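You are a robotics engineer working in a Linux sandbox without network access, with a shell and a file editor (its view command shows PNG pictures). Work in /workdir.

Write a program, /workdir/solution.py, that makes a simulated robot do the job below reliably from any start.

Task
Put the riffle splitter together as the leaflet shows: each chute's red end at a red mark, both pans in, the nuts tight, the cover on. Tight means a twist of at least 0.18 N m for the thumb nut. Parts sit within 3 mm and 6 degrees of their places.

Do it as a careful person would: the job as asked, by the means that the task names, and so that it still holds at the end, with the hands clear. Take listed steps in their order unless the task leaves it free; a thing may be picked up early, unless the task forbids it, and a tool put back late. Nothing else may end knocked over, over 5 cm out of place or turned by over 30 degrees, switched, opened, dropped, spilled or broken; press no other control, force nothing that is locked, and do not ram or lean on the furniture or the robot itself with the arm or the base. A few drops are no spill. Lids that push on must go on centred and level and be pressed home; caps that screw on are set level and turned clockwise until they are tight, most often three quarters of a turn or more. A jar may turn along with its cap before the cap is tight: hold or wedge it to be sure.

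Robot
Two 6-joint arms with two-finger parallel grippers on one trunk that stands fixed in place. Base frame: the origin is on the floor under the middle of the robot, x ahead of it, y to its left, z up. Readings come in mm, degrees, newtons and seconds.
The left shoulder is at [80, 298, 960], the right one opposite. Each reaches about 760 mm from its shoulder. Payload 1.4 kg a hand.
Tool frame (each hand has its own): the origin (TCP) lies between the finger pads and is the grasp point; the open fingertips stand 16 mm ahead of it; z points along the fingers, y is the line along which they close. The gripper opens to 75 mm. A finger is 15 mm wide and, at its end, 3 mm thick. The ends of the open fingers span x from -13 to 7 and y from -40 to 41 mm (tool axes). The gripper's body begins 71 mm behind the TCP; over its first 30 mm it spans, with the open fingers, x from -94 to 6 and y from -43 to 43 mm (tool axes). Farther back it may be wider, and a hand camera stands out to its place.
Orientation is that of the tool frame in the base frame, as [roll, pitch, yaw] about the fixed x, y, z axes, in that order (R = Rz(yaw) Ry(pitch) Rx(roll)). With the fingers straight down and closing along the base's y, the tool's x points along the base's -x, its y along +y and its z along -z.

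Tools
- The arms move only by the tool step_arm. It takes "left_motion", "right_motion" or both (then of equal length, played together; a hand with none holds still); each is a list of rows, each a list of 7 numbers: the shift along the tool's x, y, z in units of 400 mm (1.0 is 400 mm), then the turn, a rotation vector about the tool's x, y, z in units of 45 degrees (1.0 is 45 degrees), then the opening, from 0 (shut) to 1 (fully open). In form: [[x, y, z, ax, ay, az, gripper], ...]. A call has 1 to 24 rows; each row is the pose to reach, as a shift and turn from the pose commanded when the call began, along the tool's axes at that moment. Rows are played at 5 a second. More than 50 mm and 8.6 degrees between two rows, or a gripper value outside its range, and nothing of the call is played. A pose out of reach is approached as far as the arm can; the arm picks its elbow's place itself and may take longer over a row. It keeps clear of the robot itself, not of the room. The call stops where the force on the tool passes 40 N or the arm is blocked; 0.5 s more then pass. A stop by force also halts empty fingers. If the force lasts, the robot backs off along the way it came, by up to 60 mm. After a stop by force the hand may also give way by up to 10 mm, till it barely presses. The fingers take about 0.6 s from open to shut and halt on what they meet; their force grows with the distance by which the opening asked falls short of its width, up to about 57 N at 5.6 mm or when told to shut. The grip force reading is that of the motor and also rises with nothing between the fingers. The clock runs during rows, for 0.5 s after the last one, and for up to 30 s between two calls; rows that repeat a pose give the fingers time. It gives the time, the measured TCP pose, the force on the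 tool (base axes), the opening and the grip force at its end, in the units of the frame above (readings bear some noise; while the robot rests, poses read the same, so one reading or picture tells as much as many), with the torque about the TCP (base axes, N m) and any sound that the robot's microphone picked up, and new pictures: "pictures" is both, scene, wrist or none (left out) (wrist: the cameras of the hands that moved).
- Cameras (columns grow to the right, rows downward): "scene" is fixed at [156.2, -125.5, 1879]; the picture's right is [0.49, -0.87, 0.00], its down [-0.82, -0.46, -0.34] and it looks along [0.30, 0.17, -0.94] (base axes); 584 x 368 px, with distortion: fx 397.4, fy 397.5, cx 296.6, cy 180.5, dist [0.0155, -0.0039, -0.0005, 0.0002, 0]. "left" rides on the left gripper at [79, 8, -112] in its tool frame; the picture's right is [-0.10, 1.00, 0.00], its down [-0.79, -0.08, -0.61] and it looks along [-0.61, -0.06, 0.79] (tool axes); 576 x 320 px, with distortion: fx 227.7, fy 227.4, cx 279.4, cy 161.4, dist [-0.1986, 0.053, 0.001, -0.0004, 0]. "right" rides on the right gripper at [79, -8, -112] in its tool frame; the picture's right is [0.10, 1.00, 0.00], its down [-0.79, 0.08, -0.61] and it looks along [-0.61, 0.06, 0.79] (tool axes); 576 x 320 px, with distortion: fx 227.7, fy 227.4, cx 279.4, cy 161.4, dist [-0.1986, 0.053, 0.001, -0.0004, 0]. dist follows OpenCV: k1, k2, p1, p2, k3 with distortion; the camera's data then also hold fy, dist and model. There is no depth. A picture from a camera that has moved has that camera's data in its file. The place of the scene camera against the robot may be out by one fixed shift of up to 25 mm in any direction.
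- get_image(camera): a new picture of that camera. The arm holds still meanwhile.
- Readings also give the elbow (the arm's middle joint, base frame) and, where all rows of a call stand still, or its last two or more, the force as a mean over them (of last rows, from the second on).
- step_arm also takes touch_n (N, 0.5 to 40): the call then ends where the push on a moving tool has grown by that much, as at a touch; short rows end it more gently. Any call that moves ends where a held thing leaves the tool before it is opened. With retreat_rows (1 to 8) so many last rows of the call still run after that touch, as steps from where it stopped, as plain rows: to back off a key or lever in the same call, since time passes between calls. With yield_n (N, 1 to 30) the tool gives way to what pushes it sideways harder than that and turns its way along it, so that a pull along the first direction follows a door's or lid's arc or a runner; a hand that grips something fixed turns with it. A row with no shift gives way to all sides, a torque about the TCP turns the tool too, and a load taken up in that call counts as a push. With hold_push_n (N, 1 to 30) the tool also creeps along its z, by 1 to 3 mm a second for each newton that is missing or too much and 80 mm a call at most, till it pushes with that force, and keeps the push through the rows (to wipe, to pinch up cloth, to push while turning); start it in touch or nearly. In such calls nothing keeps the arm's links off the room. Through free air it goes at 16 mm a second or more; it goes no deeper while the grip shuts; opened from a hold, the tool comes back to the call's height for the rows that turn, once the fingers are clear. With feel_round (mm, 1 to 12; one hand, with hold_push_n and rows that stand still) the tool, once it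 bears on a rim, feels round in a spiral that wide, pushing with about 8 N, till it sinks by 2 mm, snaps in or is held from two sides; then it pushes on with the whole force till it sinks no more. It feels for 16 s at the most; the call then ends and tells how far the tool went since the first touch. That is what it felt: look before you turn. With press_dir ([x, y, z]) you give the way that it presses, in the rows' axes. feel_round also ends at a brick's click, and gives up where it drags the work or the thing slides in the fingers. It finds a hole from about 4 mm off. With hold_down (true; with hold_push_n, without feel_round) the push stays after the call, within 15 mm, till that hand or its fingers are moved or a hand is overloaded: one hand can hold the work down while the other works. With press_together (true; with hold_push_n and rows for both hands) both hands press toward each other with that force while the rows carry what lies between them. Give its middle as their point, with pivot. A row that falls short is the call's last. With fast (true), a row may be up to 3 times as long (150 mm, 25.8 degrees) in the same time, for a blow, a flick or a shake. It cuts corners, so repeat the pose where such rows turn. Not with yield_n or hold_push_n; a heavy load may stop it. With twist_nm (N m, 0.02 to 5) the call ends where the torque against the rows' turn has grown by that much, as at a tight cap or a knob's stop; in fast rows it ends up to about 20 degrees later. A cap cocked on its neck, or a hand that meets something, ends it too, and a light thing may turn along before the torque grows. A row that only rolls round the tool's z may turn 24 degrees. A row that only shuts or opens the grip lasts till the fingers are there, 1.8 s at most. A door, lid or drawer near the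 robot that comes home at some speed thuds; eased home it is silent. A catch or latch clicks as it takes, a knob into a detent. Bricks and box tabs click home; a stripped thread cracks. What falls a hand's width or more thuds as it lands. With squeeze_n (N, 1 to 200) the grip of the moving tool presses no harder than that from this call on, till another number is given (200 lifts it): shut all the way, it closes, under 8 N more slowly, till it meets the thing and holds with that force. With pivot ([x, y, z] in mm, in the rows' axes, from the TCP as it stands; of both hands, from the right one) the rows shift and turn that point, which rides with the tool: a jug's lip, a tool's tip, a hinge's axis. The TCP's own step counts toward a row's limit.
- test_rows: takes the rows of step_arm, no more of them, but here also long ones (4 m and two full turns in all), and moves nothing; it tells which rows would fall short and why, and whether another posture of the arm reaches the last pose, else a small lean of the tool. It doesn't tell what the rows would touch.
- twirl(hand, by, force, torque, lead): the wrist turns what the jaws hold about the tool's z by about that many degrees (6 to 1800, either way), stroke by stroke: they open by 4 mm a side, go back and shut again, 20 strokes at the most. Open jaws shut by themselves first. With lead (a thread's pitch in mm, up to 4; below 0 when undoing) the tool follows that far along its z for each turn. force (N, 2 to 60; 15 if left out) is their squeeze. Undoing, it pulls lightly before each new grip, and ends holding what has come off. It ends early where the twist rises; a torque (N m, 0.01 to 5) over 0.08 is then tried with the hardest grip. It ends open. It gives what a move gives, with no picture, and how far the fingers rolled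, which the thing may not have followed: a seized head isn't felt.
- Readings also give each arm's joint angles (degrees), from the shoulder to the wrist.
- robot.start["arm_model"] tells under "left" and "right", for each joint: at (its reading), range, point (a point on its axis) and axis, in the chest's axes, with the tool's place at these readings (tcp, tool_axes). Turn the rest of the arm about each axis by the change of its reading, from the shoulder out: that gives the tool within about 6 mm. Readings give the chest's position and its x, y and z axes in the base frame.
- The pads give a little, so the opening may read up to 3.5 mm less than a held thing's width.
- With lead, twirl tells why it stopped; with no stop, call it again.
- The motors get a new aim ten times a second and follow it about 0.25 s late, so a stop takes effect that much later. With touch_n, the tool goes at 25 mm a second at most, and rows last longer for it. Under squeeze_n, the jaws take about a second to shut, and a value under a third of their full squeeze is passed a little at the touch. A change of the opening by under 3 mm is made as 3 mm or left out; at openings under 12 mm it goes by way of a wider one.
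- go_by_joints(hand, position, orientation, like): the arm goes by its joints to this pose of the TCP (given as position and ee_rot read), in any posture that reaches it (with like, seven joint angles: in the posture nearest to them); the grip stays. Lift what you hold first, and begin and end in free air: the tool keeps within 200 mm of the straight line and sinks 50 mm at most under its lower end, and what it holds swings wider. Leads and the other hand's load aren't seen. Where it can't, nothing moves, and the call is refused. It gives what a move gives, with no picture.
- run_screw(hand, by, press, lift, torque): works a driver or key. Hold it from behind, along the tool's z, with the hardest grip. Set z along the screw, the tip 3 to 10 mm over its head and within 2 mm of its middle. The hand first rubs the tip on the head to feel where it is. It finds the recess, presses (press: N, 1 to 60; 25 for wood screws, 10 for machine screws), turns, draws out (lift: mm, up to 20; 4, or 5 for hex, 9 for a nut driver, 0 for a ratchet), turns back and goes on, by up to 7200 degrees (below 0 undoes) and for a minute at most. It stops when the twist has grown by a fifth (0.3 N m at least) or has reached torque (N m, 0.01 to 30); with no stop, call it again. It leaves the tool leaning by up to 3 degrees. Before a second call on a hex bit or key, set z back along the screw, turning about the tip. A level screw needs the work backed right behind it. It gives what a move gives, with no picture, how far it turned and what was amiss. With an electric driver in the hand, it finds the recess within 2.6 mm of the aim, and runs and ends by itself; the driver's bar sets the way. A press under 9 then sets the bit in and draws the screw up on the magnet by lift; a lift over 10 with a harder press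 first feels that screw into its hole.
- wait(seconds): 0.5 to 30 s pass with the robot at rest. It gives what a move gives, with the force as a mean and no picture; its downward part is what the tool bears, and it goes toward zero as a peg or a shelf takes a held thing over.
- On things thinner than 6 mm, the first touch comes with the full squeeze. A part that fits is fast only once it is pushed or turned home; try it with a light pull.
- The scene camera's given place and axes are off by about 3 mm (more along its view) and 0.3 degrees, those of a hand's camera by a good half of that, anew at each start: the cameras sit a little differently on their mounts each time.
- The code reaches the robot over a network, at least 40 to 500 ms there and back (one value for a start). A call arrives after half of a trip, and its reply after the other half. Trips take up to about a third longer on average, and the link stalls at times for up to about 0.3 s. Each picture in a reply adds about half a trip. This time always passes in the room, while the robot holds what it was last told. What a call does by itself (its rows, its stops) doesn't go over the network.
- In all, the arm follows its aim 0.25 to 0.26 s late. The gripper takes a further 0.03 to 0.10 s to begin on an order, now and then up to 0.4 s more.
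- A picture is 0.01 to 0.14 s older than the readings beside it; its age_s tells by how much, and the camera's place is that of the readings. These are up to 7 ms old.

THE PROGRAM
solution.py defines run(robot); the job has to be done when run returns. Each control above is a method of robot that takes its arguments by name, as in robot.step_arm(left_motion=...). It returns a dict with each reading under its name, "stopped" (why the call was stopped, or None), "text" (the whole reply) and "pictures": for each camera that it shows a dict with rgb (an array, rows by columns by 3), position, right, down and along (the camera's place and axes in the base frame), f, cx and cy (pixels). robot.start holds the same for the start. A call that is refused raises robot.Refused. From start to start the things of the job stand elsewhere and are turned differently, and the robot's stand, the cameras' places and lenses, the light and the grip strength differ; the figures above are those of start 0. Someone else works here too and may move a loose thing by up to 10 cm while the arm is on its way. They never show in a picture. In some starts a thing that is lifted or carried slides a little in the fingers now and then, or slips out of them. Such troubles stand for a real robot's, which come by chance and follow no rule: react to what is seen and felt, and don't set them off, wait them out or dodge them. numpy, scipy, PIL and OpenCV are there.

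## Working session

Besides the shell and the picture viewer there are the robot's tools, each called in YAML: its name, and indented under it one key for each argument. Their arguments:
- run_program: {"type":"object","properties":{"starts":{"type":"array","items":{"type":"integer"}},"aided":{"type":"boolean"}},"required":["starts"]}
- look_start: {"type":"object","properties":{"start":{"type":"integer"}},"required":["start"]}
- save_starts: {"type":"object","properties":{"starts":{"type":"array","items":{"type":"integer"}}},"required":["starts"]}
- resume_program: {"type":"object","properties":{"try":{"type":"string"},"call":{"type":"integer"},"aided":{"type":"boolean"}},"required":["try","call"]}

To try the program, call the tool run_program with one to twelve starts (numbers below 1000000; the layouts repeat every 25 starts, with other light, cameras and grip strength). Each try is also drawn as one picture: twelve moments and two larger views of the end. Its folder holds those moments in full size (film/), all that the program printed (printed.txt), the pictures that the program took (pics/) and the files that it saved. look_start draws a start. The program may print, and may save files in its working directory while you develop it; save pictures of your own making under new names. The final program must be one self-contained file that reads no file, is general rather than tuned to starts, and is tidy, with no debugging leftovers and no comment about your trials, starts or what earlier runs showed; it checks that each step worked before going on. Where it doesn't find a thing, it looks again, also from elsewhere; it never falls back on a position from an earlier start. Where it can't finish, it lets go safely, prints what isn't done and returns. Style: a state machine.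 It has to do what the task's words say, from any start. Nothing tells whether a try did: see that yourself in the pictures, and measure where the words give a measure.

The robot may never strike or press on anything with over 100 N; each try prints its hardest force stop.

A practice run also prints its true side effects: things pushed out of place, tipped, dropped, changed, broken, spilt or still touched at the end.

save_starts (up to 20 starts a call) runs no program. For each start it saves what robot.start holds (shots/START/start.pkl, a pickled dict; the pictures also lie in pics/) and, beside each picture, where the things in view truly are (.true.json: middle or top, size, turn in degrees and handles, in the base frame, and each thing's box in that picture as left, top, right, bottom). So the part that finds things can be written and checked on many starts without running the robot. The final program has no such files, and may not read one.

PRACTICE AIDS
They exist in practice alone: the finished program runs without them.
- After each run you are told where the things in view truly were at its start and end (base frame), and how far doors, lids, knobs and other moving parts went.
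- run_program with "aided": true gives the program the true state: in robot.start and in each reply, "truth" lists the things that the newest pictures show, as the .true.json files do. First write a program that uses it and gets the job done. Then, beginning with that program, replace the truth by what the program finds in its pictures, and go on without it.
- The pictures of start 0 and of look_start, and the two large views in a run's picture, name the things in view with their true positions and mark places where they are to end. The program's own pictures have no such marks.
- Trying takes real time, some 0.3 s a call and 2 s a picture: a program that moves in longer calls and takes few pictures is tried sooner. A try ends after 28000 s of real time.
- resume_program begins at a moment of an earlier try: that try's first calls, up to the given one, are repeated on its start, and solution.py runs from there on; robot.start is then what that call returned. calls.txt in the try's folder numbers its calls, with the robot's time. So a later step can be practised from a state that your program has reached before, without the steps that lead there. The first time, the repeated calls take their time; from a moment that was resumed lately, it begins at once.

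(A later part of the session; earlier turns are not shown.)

View /workdir/tmp/s0_scene.png

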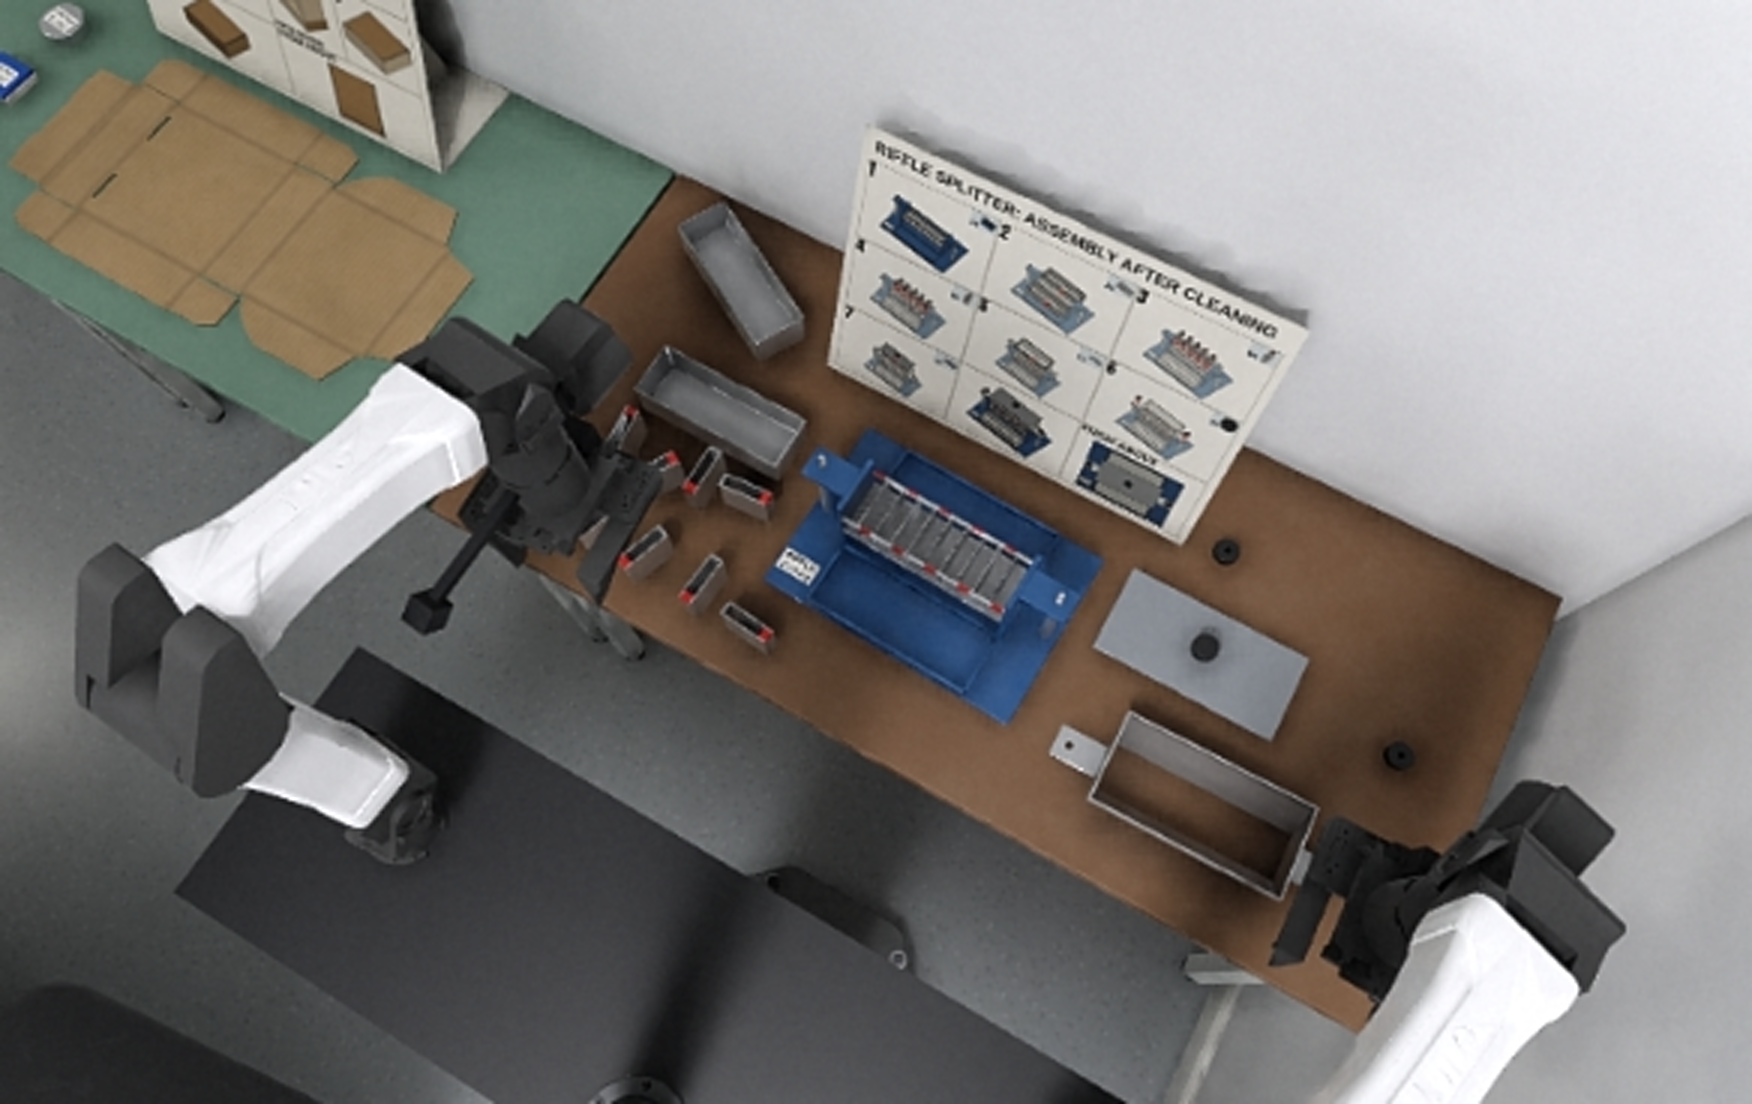

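View /workdir/tmp/s0_left.png

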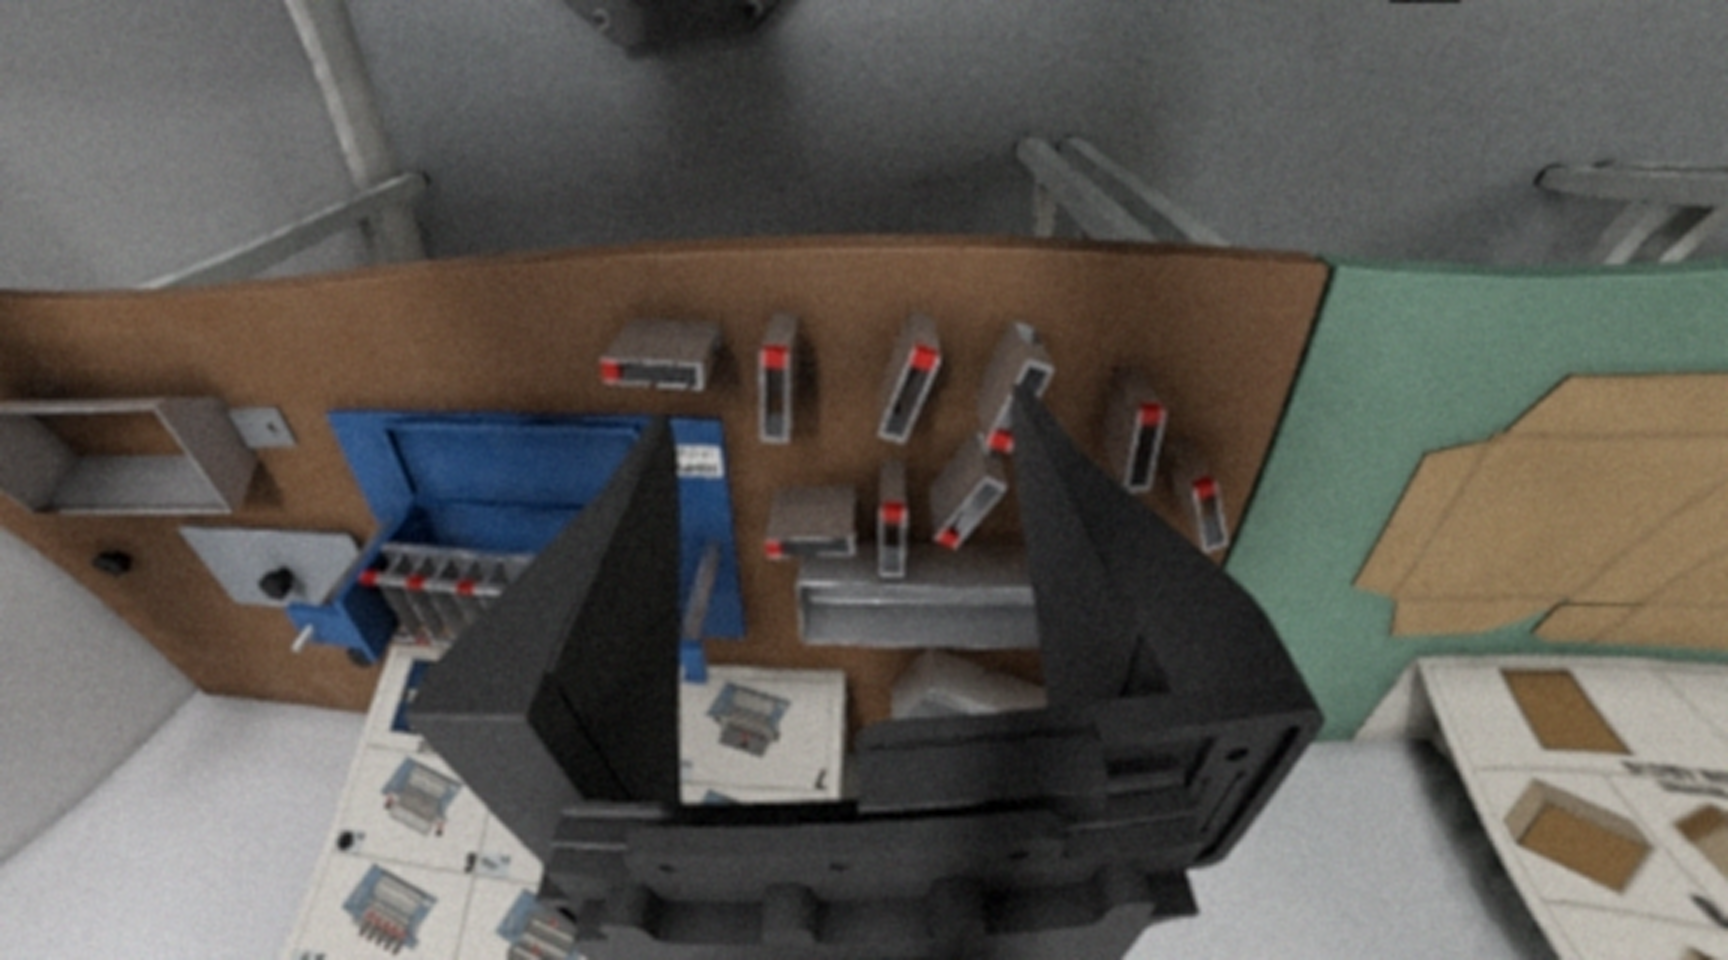

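View /workdir/tmp/s0_right.png

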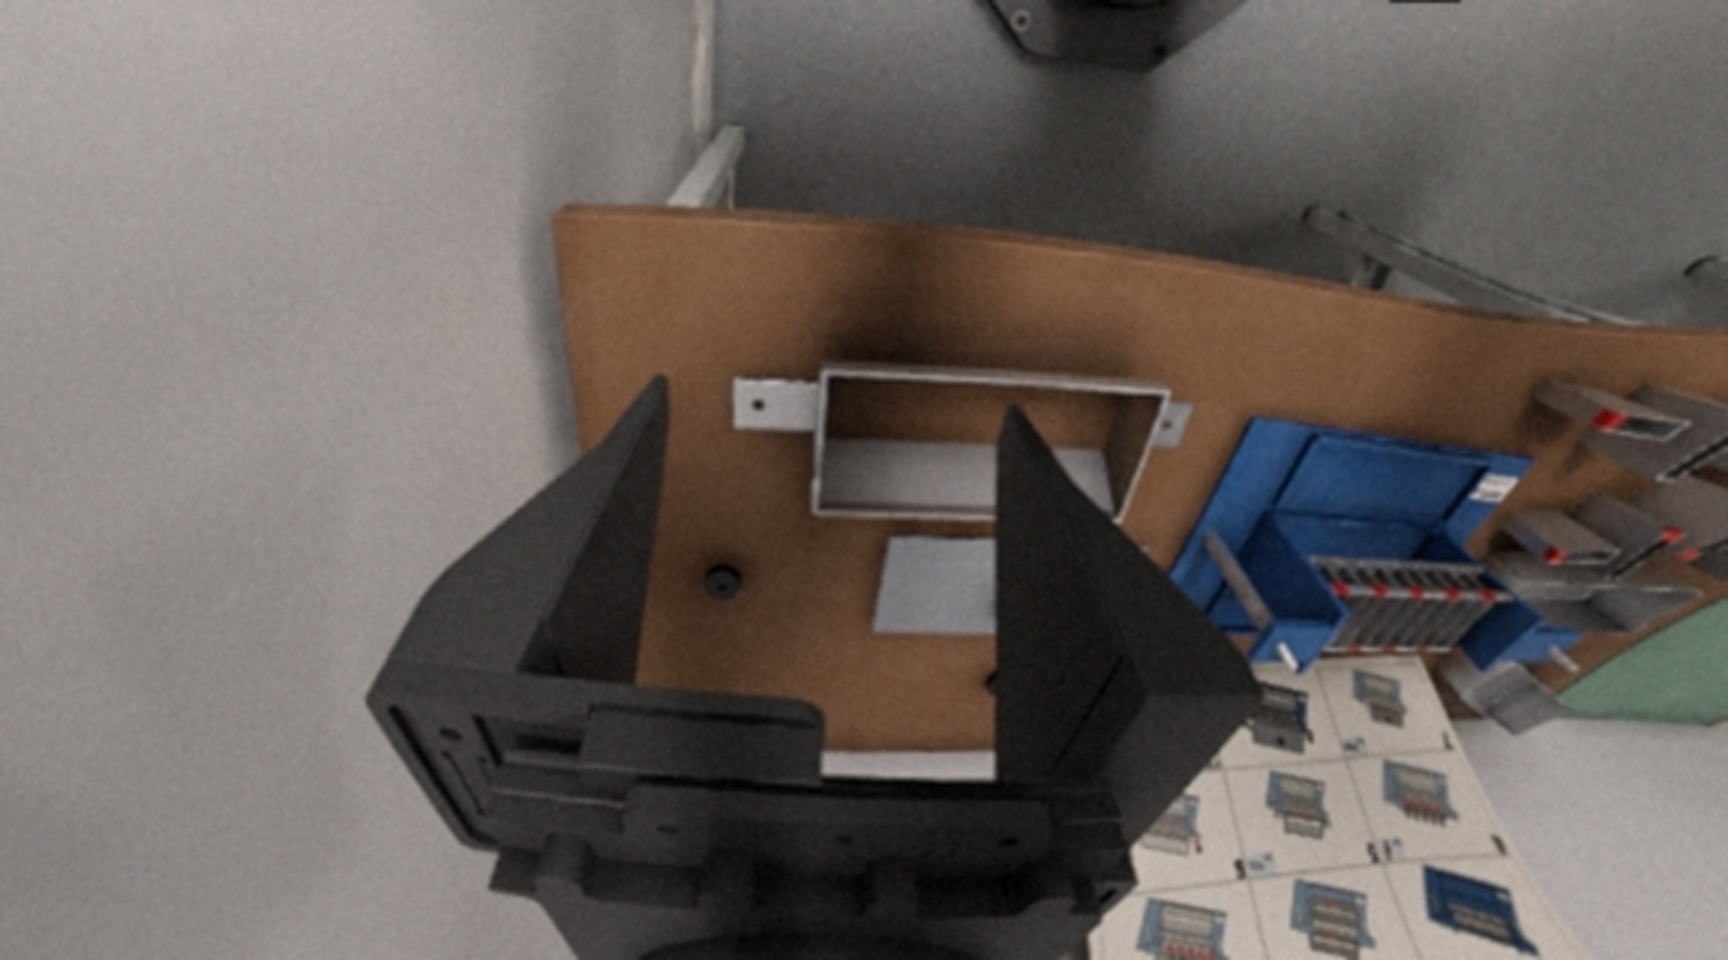

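```bash
cd /workdir; python3 -c "
import cv2, numpy as np
for k in range(3):
    ims=[]
    for s in range(k*9,min(25,k*9+9)):
        im=cv2.imread(f'shots/{s}/pics/000_scene.png')
        print(s,im.shape)
        im=cv2.resize(im,(584,368))
        cv2.putText(im,str(s),(5,25),0,0.8,(0,0,255),2)
        ims.append(im)
    while len(ims)<9: ims.append(np.zeros_like(ims[0]))
    cv2.imwrite(f'tmp/mont{k}.png',np.vstack([np.hstack(ims[i*3:i*3+3]) for i in range(3)]))
"; python3 -c "
import json,pickle
for s in range(25):
    T={}
    for c in ['scene','left','right']:
        for t in json.load(open(f'shots/{s}/pics/000_{c}.true.json'))['things']:
            T[(t['name'],tuple(t['centre']))]=t
    d=pickle.load(open(f'shots/{s}/start.pkl','rb'))
    print('==',s,d['left_position'],d['right_position'],d['chest position'],d['pictures']['scene']['position'],d['pictures']['scene']['f'],d['pictures']['left']['f'],d['pictures']['right']['f'])
    ch=[t for t in T.values() if t['name']=='chute']
    print('  chutes',len(ch),' '.join('(%d,%d,%d)'%(t['centre'][0],t['centre'][1],t['yaw']) for t in ch), set(tuple(t['size']) for t in ch))
    print('  '+'; '.join('%s %s %s %d'%(t['name'],[int(x) for x in t['centre']],[int(x) for x in t['size']],t['yaw']) for t in T.values() if t['name']!='chute'))
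"
```

```text
0 (368, 584, 3)
1 (368, 584, 3)
2 (368, 584, 3)
3 (368, 584, 3)
4 (368, 584, 3)
5 (368, 584, 3)
6 (368, 584, 3)
7 (368, 584, 3)
8 (368, 584, 3)
9 (368, 584, 3)
10 (368, 584, 3)
11 (368, 584, 3)
12 (368, 584, 3)
13 (368, 584, 3)
14 (368, 584, 3)
15 (368, 584, 3)
16 (368, 584, 3)
17 (368, 584, 3)
18 (368, 584, 3)
19 (368, 584, 3)
20 (368, 584, 3)
21 (368, 584, 3)
22 (368, 584, 3)
23 (368, 584, 3)
24 (368, 584, 3)
== 0 [287.3, 269.2, 976.7] [299.3, -397.2, 973.4] [0.0, -0.0, 960.1] [ 156.2 -125.5 1879. ] 397.4 227.7 227.7
  chutes 10 (364,160,175) (380,222,85) (379,289,72) (384,345,-109) (411,417,94) (481,234,-176) (478,283,90) (454,326,-119) (475,378,-83) (457,470,115) {(14.0, 52.0, 50.0)}
  splitter frame [513, 34, 805] [284, 200, 131] -92; catch pan [551, 309, 761] [174, 60, 42] -91; catch pan [698, 376, 761] [174, 60, 42] -119; hopper [422, -292, 763] [284, 92, 46] 91; dust cover [564, -236, 756] [190, 94, 33] -91; thumb nut [672, -215, 748] [26, 26, 16] 116
== 1 [235.6, 496.4, 974.8] [268.3, -42.7, 978.2] [0.1, 0.2, 960.0] [ 171.6  190.5 1869.8] 427.7 227.7 227.7
  chutes 10 (387,136,-88) (381,182,69) (397,235,89) (371,282,-103) (407,358,-84) (520,139,-83) (601,137,91) (472,245,-87) (482,286,-85) (512,355,178) {(14.0, 52.0, 50.0)}
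  splitter frame [500, -49, 805] [284, 200, 131] 102; catch pan [580, 260, 761] [174, 60, 42] -80; catch pan [689, 309, 761] [174, 60, 42] 84; hopper [392, -404, 763] [284, 92, 46] -90; dust cover [519, -450, 756] [190, 94, 33] -82; thumb nut [573, -268, 748] [26, 26, 16] -137
== 2 [237.3, 489.3, 974.5] [283.5, -434.1, 976.2] [-0.0, 0.1, 960.2] [  42.4    5.4 2214.8] 497.3 227.7 227.7
  chutes 10 (400,132,-88) (386,168,93) (384,257,49) (347,341,-130) (422,418,127) (470,135,-101) (405,207,80) (456,289,-68) (416,346,-75) (493,366,4) {(14.0, 52.0, 50.0)}
  splitter frame [494, -76, 805] [284, 200, 131] -81; catch pan [559, 249, 761] [174, 60, 42] -90; catch pan [701, 272, 761] [174, 60, 42] 106; hopper [404, -432, 763] [284, 92, 46] -96; dust cover [554, -411, 756] [190, 94, 33] -89; thumb nut [657, -338, 748] [26, 26, 16] -28
== 3 [321.7, 231.2, 1018.5] [281.6, -432.7, 974.4] [-0.1, 0.0, 960.0] [ 191.  -259.4 1853.2] 390.0 227.7 227.7
  chutes 10 (376,135,-79) (370,173,95) (399,224,104) (381,265,-82) (404,368,112) (457,116,109) (477,163,108) (479,215,-88) (453,310,65) (496,410,-3) {(14.0, 52.0, 50.0)}
  splitter frame [503, -72, 805] [284, 200, 131] -97; catch pan [572, 243, 761] [174, 60, 42] -87; catch pan [696, 269, 761] [174, 60, 42] -101; hopper [428, -439, 763] [284, 92, 46] -88; dust cover [543, -370, 756] [190, 94, 33] -90; thumb nut [624, -267, 748] [26, 26, 16] 179
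== 4 [307.2, 249.0, 1005.0] [290.5, -413.2, 974.3] [-0.0, 0.0, 960.3] [ 250.1  -84.3 1851.6] 360.7 227.7 227.7
  chutes 10 (414,136,-163) (435,227,80) (449,319,80) (392,296,-168) (419,471,-164) (514,176,22) (535,245,87) (528,281,-90) (527,344,-86) (536,414,149) {(14.0, 52.0, 50.0)}
  splitter frame [561, -16, 805] [284, 200, 131] -92; catch pan [621, 284, 761] [174, 60, 42] -80; catch pan [732, 314, 761] [174, 60, 42] -97; hopper [470, -356, 763] [284, 92, 46] -85; dust cover [593, -320, 756] [190, 94, 33] -90; thumb nut [673, -209, 748] [26, 26, 16] 166
== 5 [292.5, 263.6, 1013.7] [298.6, -403.8, 975.4] [-0.1, 0.1, 960.0] [-554.3 1537.5 2188.4] 497.3 227.7 227.7
  chutes 10 (388,205,-166) (339,257,168) (378,325,179) (378,419,-83) (424,463,87) (468,200,60) (450,260,-7) (417,330,11) (472,371,-98) (531,455,-81) {(14.0, 52.0, 50.0)}
  splitter frame [524, 16, 805] [284, 200, 131] -91; catch pan [584, 301, 761] [174, 60, 42] -90; catch pan [668, 350, 761] [174, 60, 42] -92; hopper [409, -334, 763] [284, 92, 46] -89; dust cover [540, -257, 756] [190, 94, 33] -88; thumb nut [641, -255, 748] [26, 26, 16] -99
== 6 [245.3, 484.8, 974.8] [259.7, -79.4, 977.8] [0.1, 0.0, 959.9] [ -20.3  -86.8 2173. ] 497.3 227.7 227.7
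  chutes 10 (430,138,-85) (378,170,88) (393,213,65) (410,268,-65) (445,386,109) (532,108,-88) (482,195,-79) (478,231,-90) (484,298,101) (514,382,-72) {(14.0, 52.0, 50.0)}
  splitter frame [502, -76, 805] [284, 200, 131] 92; catch pan [564, 229, 761] [174, 60, 42] -88; catch pan [691, 249, 761] [174, 60, 42] -53; hopper [408, -401, 763] [284, 92, 46] -93; dust cover [543, -403, 756] [190, 94, 33] -97; thumb nut [682, -316, 748] [26, 26, 16] -93
== 7 [276.3, 190.8, 1027.0] [274.4, -440.4, 973.2] [0.1, -0.2, 960.0] [ 130.3 -244.2 1823.4] 397.5 227.7 227.7
  chutes 10 (476,92,74) (420,151,164) (384,247,108) (489,310,-51) (551,397,-143) (560,116,-77) (489,142,69) (488,222,-83) (479,259,-98) (379,323,75) {(14.0, 52.0, 50.0)}
  splitter frame [504, -85, 805] [284, 200, 131] -89; catch pan [575, 259, 761] [174, 60, 42] -95; catch pan [696, 253, 761] [174, 60, 42] -79; hopper [407, -412, 763] [284, 92, 46] -90; dust cover [544, -407, 756] [190, 94, 33] -84; thumb nut [692, -324, 748] [26, 26, 16] 119
== 8 [323.5, 226.7, 977.2] [296.1, -410.8, 973.7] [-0.1, 0.3, 959.9] [ 103.5  481.6 1744.4] 447.4 227.7 227.7
  chutes 10 (405,190,94) (395,230,94) (335,259,-179) (398,301,-73) (367,354,-83) (537,176,-112) (490,235,61) (491,283,-92) (464,362,-80) (476,423,-51) {(14.0, 52.0, 50.0)}
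  splitter frame [508, -20, 805] [284, 200, 131] -90; catch pan [570, 322, 761] [174, 60, 42] -92; catch pan [661, 336, 761] [174, 60, 42] -98; hopper [387, -421, 763] [284, 92, 46] 87; dust cover [526, -334, 756] [190, 94, 33] -100; thumb nut [595, -200, 748] [26, 26, 16] -14
== 9 [326.9, 222.1, 978.5] [277.6, -442.7, 975.5] [0.1, -0.1, 960.0] [   6.8 -261.3 2198.2] 497.3 227.7 227.7
  chutes 10 (387,118,-103) (363,196,82) (383,241,112) (394,321,-86) (389,399,155) (505,128,-107) (470,169,92) (474,240,-75) (478,298,44) (475,386,74) {(14.0, 52.0, 50.0)}
  splitter frame [498, -104, 805] [284, 200, 131] -82; catch pan [555, 268, 761] [174, 60, 42] -89; catch pan [693, 277, 761] [174, 60, 42] 106; hopper [405, -456, 763] [284, 92, 46] 98; dust cover [550, -396, 756] [190, 94, 33] -91; thumb nut [675, -355, 748] [26, 26, 16] 94
== 10 [246.2, 482.6, 973.2] [277.1, -441.5, 999.1] [0.1, -0.1, 959.9] [  63.6 -158.4 2194.4] 497.3 227.7 227.7
  chutes 10 (383,128,41) (393,183,90) (372,224,114) (420,295,-21) (365,360,60) (592,116,124) (500,173,16) (487,229,-98) (480,277,51) (574,366,101) {(14.0, 52.0, 50.0)}
  splitter frame [489, -77, 805] [284, 200, 131] -85; catch pan [577, 248, 761] [174, 60, 42] -92; catch pan [714, 242, 761] [174, 60, 42] -88; hopper [408, -395, 763] [284, 92, 46] -95; dust cover [543, -405, 756] [190, 94, 33] -95; thumb nut [724, -325, 748] [26, 26, 16] -86
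== 11 [243.0, 484.1, 976.2] [279.2, -439.2, 974.2] [-0.1, -0.1, 959.8] [ 178.7 -211.5 1855.7] 414.3 227.7 227.7
  chutes 10 (388,131,-82) (409,192,71) (398,236,94) (399,282,-83) (387,353,40) (472,125,-83) (557,120,-118) (497,229,-132) (495,282,-82) (460,380,-53) {(14.0, 52.0, 50.0)}
  splitter frame [499, -72, 805] [284, 200, 131] 99; catch pan [575, 244, 761] [174, 60, 42] -88; catch pan [674, 256, 761] [174, 60, 42] -101; hopper [414, -402, 763] [284, 92, 46] -85; dust cover [543, -370, 756] [190, 94, 33] -90; thumb nut [676, -335, 748] [26, 26, 16] -102
== 12 [237.2, 490.4, 973.7] [257.6, -82.9, 1016.3] [0.0, -0.2, 960.0] [  33.5  292.1 2179. ] 497.3 227.7 227.7
  chutes 10 (400,133,-92) (403,212,105) (338,178,-175) (376,284,-80) (394,346,75) (482,142,-96) (496,184,96) (494,218,-92) (498,303,-155) (460,377,-43) {(14.0, 52.0, 50.0)}
  splitter frame [499, -46, 805] [284, 200, 131] -81; catch pan [578, 255, 761] [174, 60, 42] -85; catch pan [715, 249, 761] [174, 60, 42] -73; hopper [401, -436, 763] [284, 92, 46] -92; dust cover [544, -501, 756] [190, 94, 33] 86; thumb nut [554, -235, 748] [26, 26, 16] 88
== 13 [220.5, 498.8, 1030.9] [268.3, -41.4, 977.6] [-0.1, -0.0, 960.1] [ 126.1   42.  1882.3] 444.4 227.7 227.7
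  chutes 10 (406,186,-40) (379,238,92) (368,286,-96) (392,368,109) (459,403,45) (516,166,-83) (478,225,86) (452,270,61) (477,325,-82) (524,424,-156) {(14.0, 52.0, 50.0)}
  splitter frame [533, -6, 805] [284, 200, 131] -89; catch pan [568, 290, 761] [174, 60, 42] -90; catch pan [687, 348, 761] [174, 60, 42] -111; hopper [403, -384, 763] [284, 92, 46] -93; dust cover [524, -335, 756] [190, 94, 33] -91; thumb nut [623, -295, 748] [26, 26, 16] -8
== 14 [212.2, 509.3, 977.9] [268.3, -37.0, 977.4] [0.0, -0.0, 960.1] [  65.5 -115.3 1865.4] 438.8 227.7 227.7
  chutes 10 (393,193,-110) (399,238,90) (390,291,71) (405,390,81) (438,439,-104) (489,226,-167) (580,206,75) (492,334,-83) (467,288,-62) (372,489,91) {(14.0, 52.0, 50.0)}
  splitter frame [505, 12, 805] [284, 200, 131] -94; catch pan [568, 340, 761] [174, 60, 42] -90; catch pan [675, 401, 761] [174, 60, 42] -110; hopper [367, -343, 763] [284, 92, 46] 103; dust cover [567, -275, 756] [190, 94, 33] -107; thumb nut [707, -237, 748] [26, 26, 16] 98
== 15 [239.4, 486.4, 1007.4] [313.7, -110.6, 976.6] [0.2, 0.1, 959.9] [   5.5  137.8 2184.6] 497.3 227.7 227.7
  chutes 10 (419,122,-106) (371,169,82) (391,214,98) (396,273,83) (357,345,-162) (490,111,-152) (476,189,88) (471,219,-91) (468,308,-151) (566,342,-134) {(14.0, 52.0, 50.0)}
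  splitter frame [484, -81, 805] [284, 200, 131] -86; catch pan [558, 216, 761] [174, 60, 42] -91; catch pan [663, 307, 761] [174, 60, 42] 100; hopper [402, -395, 763] [284, 92, 46] -82; dust cover [534, -368, 756] [190, 94, 33] -90; thumb nut [651, -322, 748] [26, 26, 16] 108
== 16 [279.9, 277.8, 1029.5] [299.8, -396.2, 974.8] [0.1, 0.0, 960.0] [ 169.  -151.8 1845.5] 335.5 227.7 227.7
  chutes 10 (371,228,-92) (374,279,-14) (379,338,100) (396,414,-89) (357,468,-144) (459,244,-76) (471,287,89) (472,325,-90) (506,422,-77) (534,474,-112) {(14.0, 52.0, 50.0)}
  splitter frame [517, 39, 805] [284, 200, 131] -93; catch pan [575, 292, 761] [174, 60, 42] -97; catch pan [701, 362, 761] [174, 60, 42] -112; hopper [421, -276, 763] [284, 92, 46] 94; dust cover [543, -270, 756] [190, 94, 33] -90; thumb nut [655, -285, 748] [26, 26, 16] 9
== 17 [326.1, 224.2, 978.3] [282.8, -426.2, 975.2] [-0.0, 0.1, 960.0] [  41.8 -173.7 1850.6] 481.0 227.7 227.7
  chutes 10 (373,151,-88) (382,188,89) (372,272,-82) (405,316,110) (409,373,111) (447,133,-86) (469,178,96) (471,231,-59) (473,310,-88) (516,373,178) {(14.0, 52.0, 50.0)}
  splitter frame [488, -43, 805] [284, 200, 131] 84; catch pan [559, 235, 761] [174, 60, 42] -95; catch pan [684, 291, 761] [174, 60, 42] 117; hopper [407, -411, 763] [284, 92, 46] -90; dust cover [527, -462, 756] [190, 94, 33] 89; thumb nut [701, -323, 748] [26, 26, 16] 16
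== 18 [328.9, 220.4, 977.0] [288.8, -416.2, 999.4] [0.0, 0.0, 959.9] [ 125.  -218.6 1871.2] 407.6 227.7 227.7
  chutes 10 (312,197,-82) (391,218,66) (325,283,-75) (313,332,116) (348,378,-98) (465,138,-99) (453,208,14) (388,280,27) (421,341,-95) (391,432,71) {(14.0, 52.0, 50.0)}
  splitter frame [477, -39, 805] [284, 200, 131] -90; catch pan [518, 290, 761] [174, 60, 42] -90; catch pan [648, 315, 761] [174, 60, 42] 65; hopper [364, -380, 763] [284, 92, 46] -92; dust cover [504, -322, 756] [190, 94, 33] -88; thumb nut [639, -273, 748] [26, 26, 16] -60
== 19 [316.3, 238.1, 976.9] [268.9, -41.5, 977.5] [0.0, -0.1, 960.1] [  32.1  299.4 2192.9] 497.3 227.7 227.7
  chutes 10 (410,210,54) (365,282,96) (365,316,-93) (393,394,-109) (464,446,-32) (613,164,166) (451,262,76) (435,320,-111) (463,378,-95) (413,452,-161) {(14.0, 52.0, 50.0)}
  splitter frame [478, 26, 805] [284, 200, 131] -89; catch pan [570, 333, 761] [174, 60, 42] -85; catch pan [712, 357, 761] [174, 60, 42] -75; hopper [411, -363, 763] [284, 92, 46] 101; dust cover [560, -246, 756] [190, 94, 33] -87; thumb nut [689, -222, 748] [26, 26, 16] 4
== 20 [291.1, 160.6, 978.3] [310.8, -115.3, 978.2] [0.1, 0.1, 960.0] [  75.5  788.2 1103.5] 497.3 227.7 227.7
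  chutes 10 (379,141,-76) (408,195,78) (411,239,88) (370,308,-50) (365,379,-21) (473,127,-112) (478,183,90) (478,231,-90) (445,295,-104) (445,344,83) {(14.0, 52.0, 50.0)}
  splitter frame [485, -56, 805] [284, 200, 131] 90; catch pan [559, 227, 761] [174, 60, 42] -84; catch pan [682, 255, 761] [174, 60, 42] -99; hopper [392, -435, 763] [284, 92, 46] -93; dust cover [517, -328, 756] [190, 94, 33] -89; thumb nut [683, -328, 748] [26, 26, 16] -94
== 21 [213.6, 506.0, 978.1] [269.0, -39.1, 999.5] [0.2, 0.2, 959.9] [ 122.2  113.9 1828.4] 466.2 227.7 227.7
  chutes 10 (369,143,-41) (376,297,90) (374,216,88) (411,348,18) (398,459,-147) (440,234,127) (522,219,99) (445,295,-96) (487,340,-108) (533,476,163) {(14.0, 52.0, 50.0)}
  splitter frame [527, 38, 805] [284, 200, 131] -85; catch pan [567, 344, 761] [174, 60, 42] -91; catch pan [647, 346, 761] [174, 60, 42] -90; hopper [416, -284, 763] [284, 92, 46] -89; dust cover [560, -247, 756] [190, 94, 33] -94; thumb nut [674, -282, 748] [26, 26, 16] 55
== 22 [307.9, 247.7, 998.7] [296.9, -401.4, 974.3] [-0.1, -0.1, 960.1] [ 157.5 -235.5 1893.6] 397.0 227.7 227.7
  chutes 10 (391,150,-19) (369,281,91) (368,247,90) (407,355,-85) (425,428,46) (385,207,73) (449,275,161) (486,338,-105) (490,375,-94) (423,484,-88) {(14.0, 52.0, 50.0)}
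  splitter frame [526, 27, 805] [284, 200, 131] 92; catch pan [568, 340, 761] [174, 60, 42] -90; catch pan [706, 396, 761] [174, 60, 42] -111; hopper [428, -343, 763] [284, 92, 46] -91; dust cover [576, -267, 756] [190, 94, 33] -93; thumb nut [749, -234, 748] [26, 26, 16] -105
== 23 [299.1, 144.8, 976.8] [311.0, -114.8, 977.7] [0.0, -0.2, 960.0] [-116.8  998.7 2182.4] 497.3 227.7 227.7
  chutes 10 (426,102,-82) (407,207,86) (350,123,40) (384,282,-119) (431,380,14) (505,117,-178) (560,101,113) (481,242,-80) (470,293,-101) (472,360,180) {(14.0, 52.0, 50.0)}
  splitter frame [505, -81, 805] [284, 200, 131] -85; catch pan [570, 279, 761] [174, 60, 42] -85; catch pan [700, 275, 761] [174, 60, 42] -91; hopper [386, -390, 763] [284, 92, 46] -90; dust cover [534, -360, 756] [190, 94, 33] -80; thumb nut [666, -375, 748] [26, 26, 16] 156
== 24 [308.4, 248.5, 1012.6] [266.7, -54.8, 976.8] [-0.1, -0.0, 959.9] [ 244.2 -329.6 1829.3] 330.6 227.7 227.7
  chutes 10 (457,169,-85) (467,232,122) (380,333,166) (437,301,-86) (482,386,-31) (559,176,-74) (535,222,-66) (539,266,-83) (545,319,-49) (549,445,-135) {(14.0, 52.0, 50.0)}
  splitter frame [532, -14, 805] [284, 200, 131] -101; catch pan [628, 300, 761] [174, 60, 42] -87; catch pan [740, 306, 761] [174, 60, 42] -83; hopper [443, -336, 763] [284, 92, 46] -90; dust cover [566, -321, 756] [190, 94, 33] 86; thumb nut [703, -368, 748] [26, 26, 16] 56
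```

View /workdir/tmp/mont0.png

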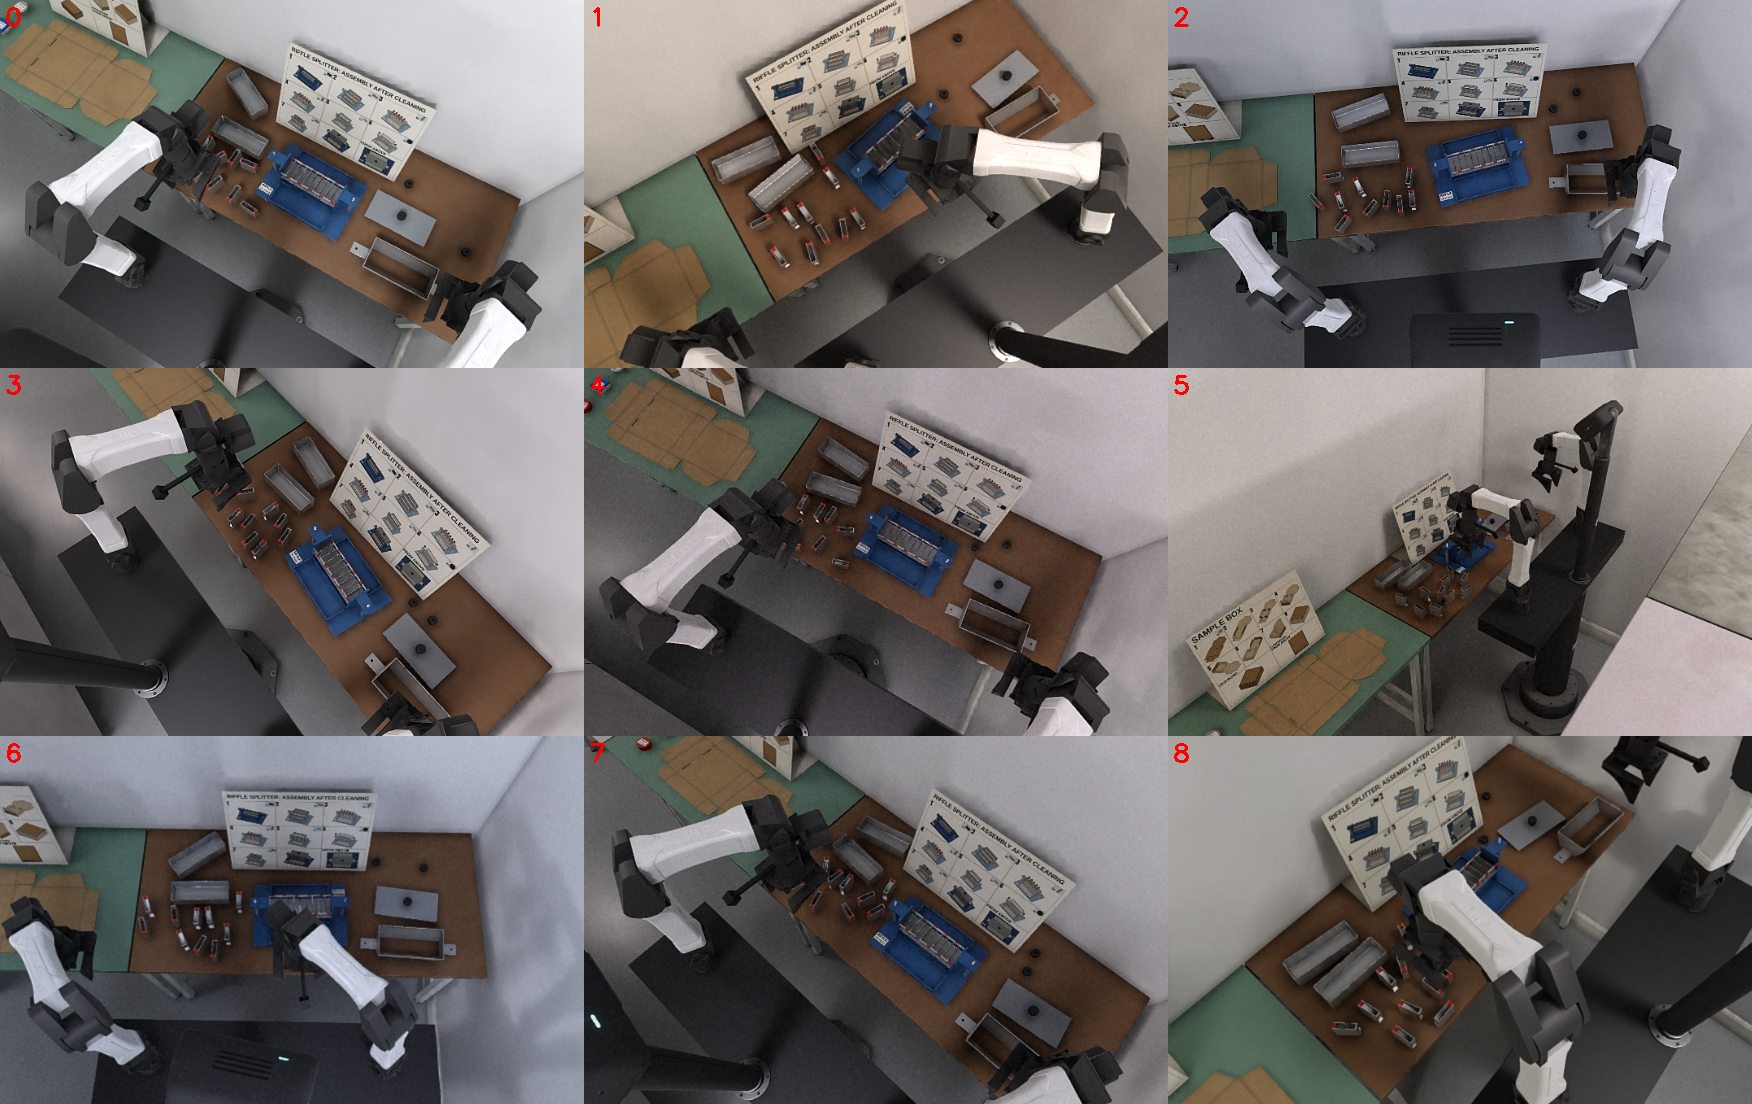

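View /workdir/tmp/mont1.png

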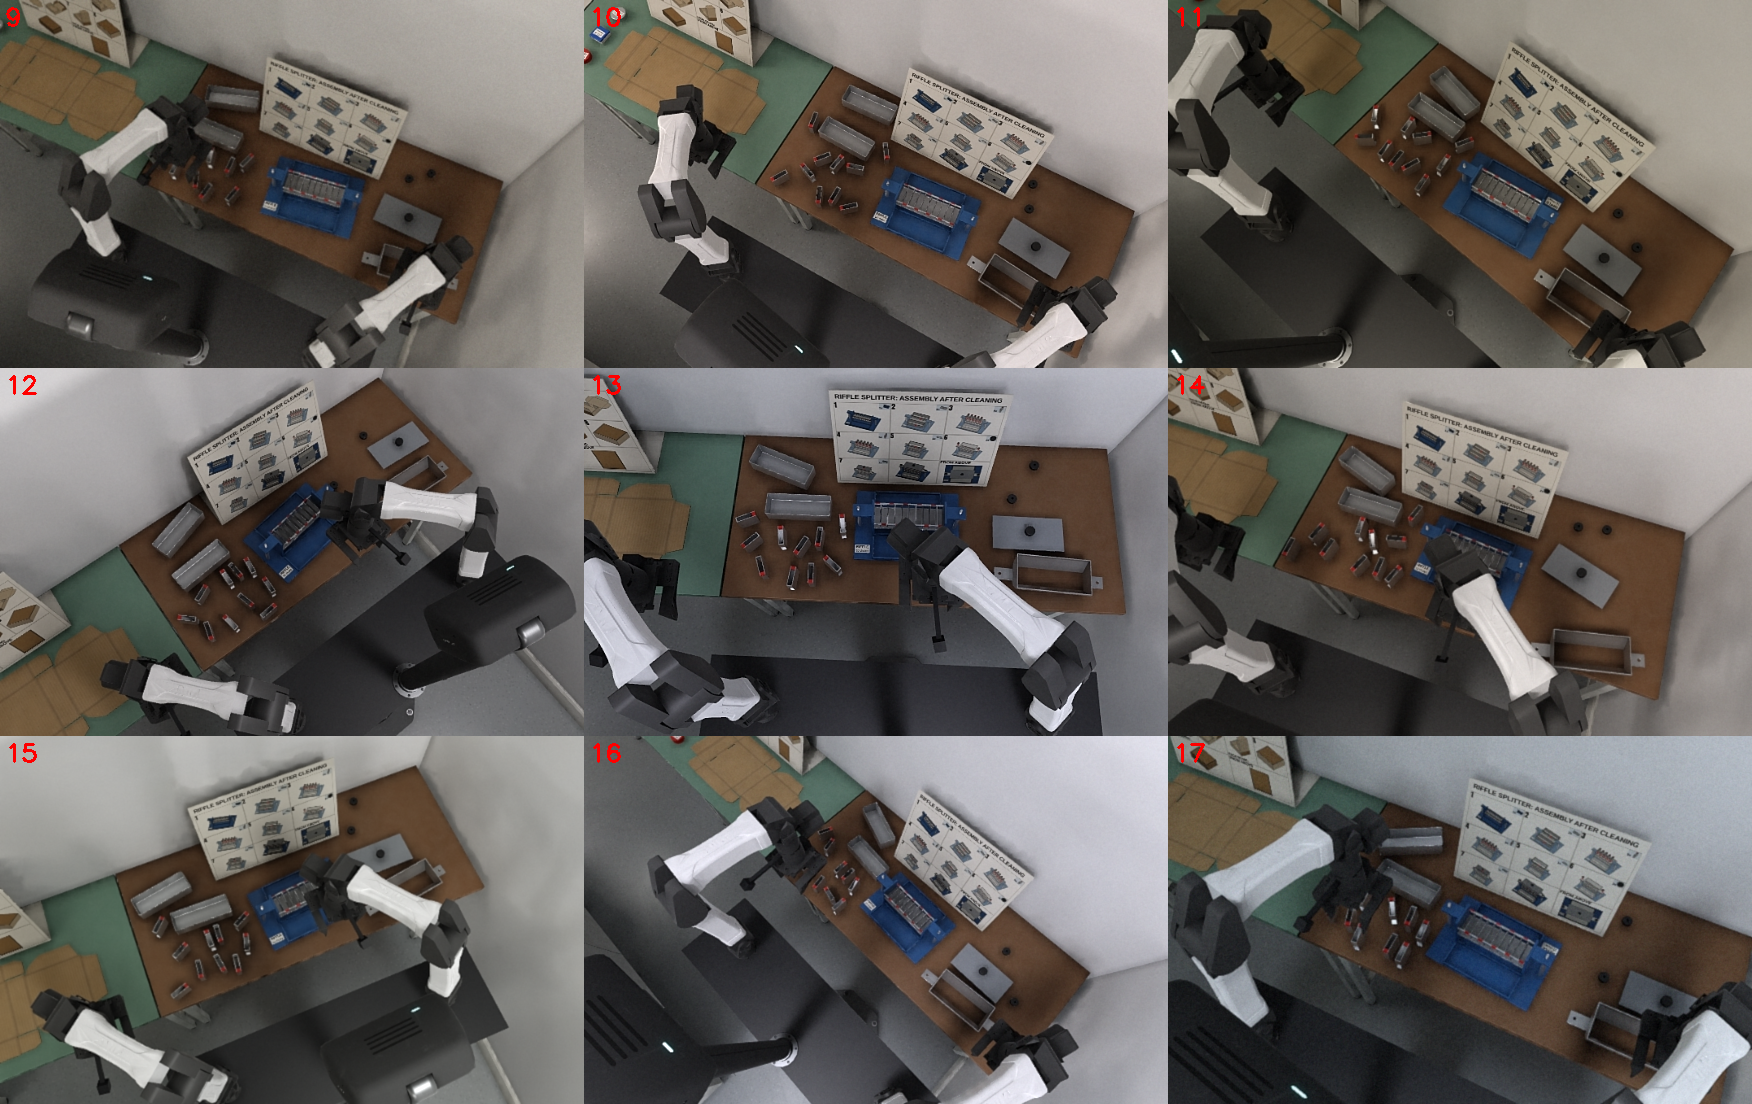

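View /workdir/tmp/mont2.png

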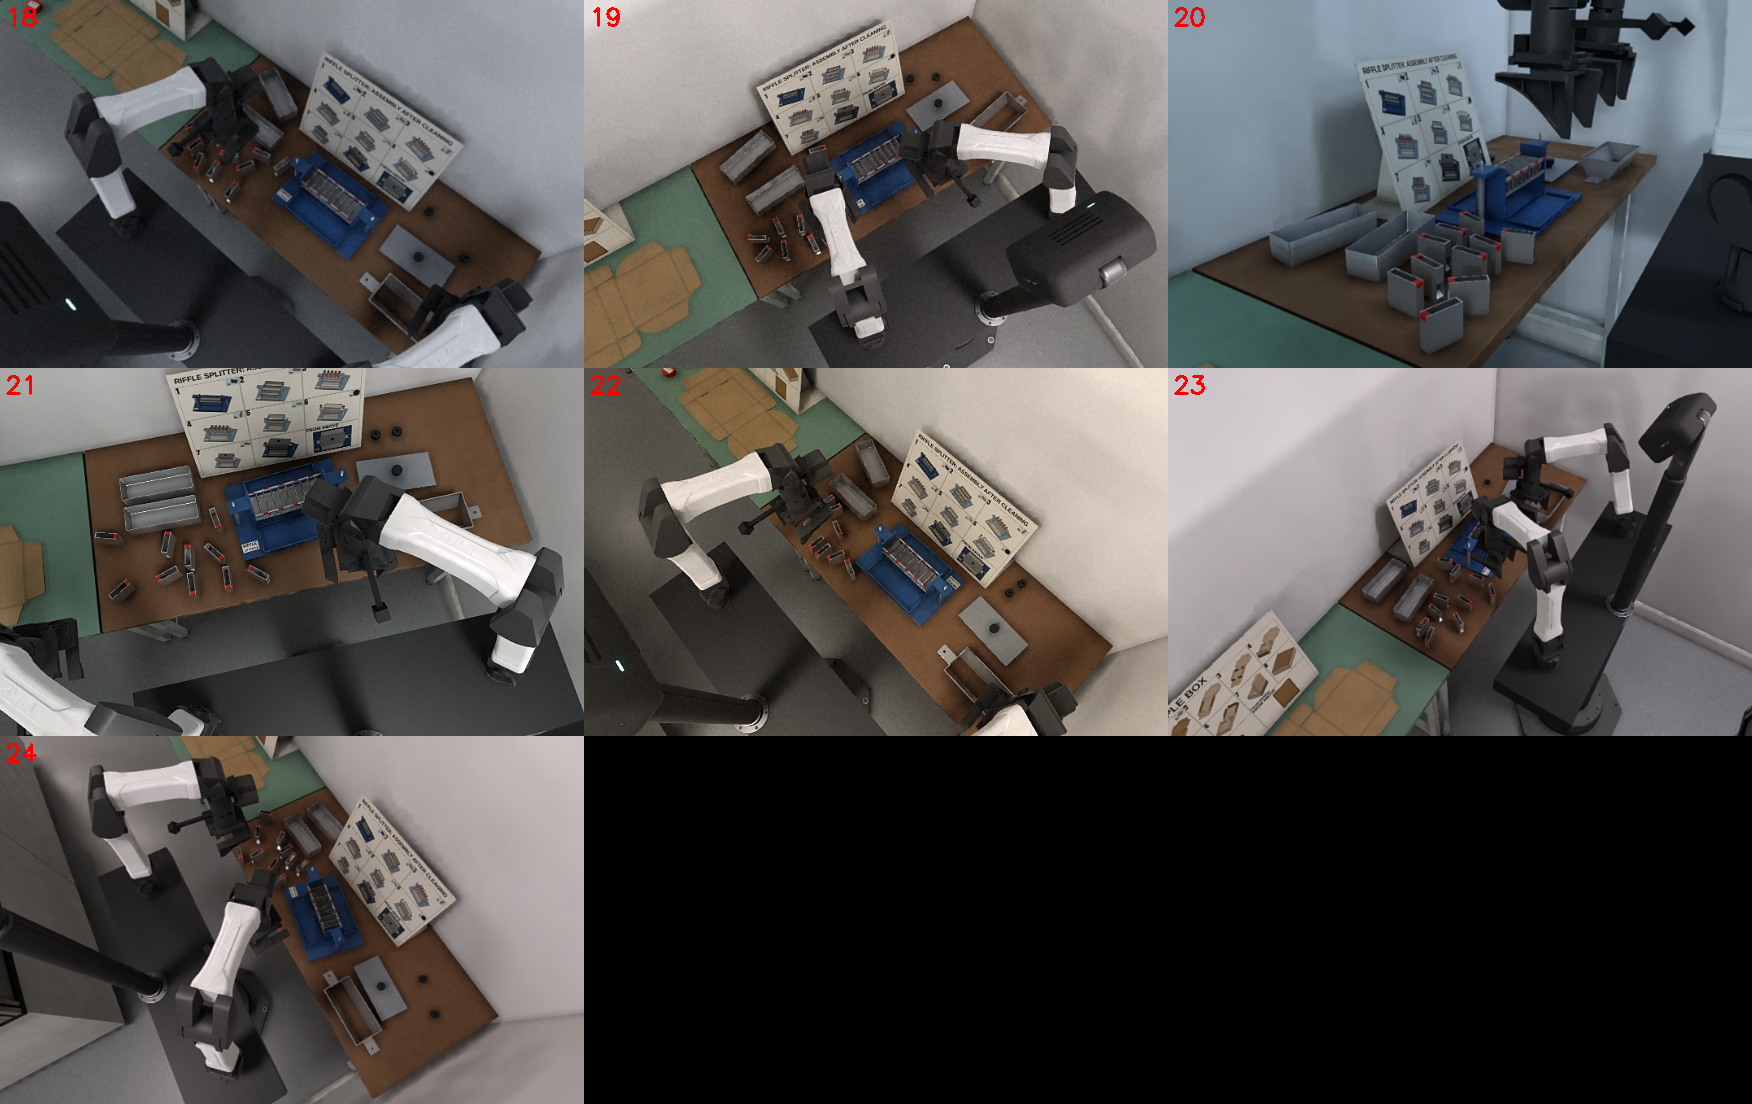

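look_start:
  start: 20

```text
clock: 0.0
left_position: [291.1, 160.6, 978.3]
left_ee_rot: [-179.3, -0.4, 179.7]
left_contact_force: [-0.1, 0.6, -0.2]
left_moment: [0.0, -0.02, -0.01]
left_width: 75.1
left_gripper_force: 0.1
left_joint angles: [26.5, 7.9, 0.0, 96.6, 75.6, 89.2, 26.2]
left_elbow: [111.1, 275.0, 1220.9]
right_position: [310.8, -115.3, 978.2]
right_ee_rot: [179.4, -0.3, -179.3]
right_contact_force: [-0.4, -0.4, 0.1]
right_moment: [-0.01, -0.01, 0.02]
right_width: 75.1
right_gripper_force: 0.1
right_joint angles: [31.8, 16.7, 0.0, 85.8, 77.4, 89.3, 31.2]
right_elbow: [140.9, -249.1, 1213.2]
chest position: [0.1, 0.1, 960.0]
chest axes: [[1.0, -0.0004, 0.0], [0.0004, 1.0, 0.0], [0.0, 0.0, 1.0]]
pictures: runs/003_start20/pics/000_scene.png, runs/003_start20/pics/000_right.png, runs/003_start20/pics/000_left.png
```

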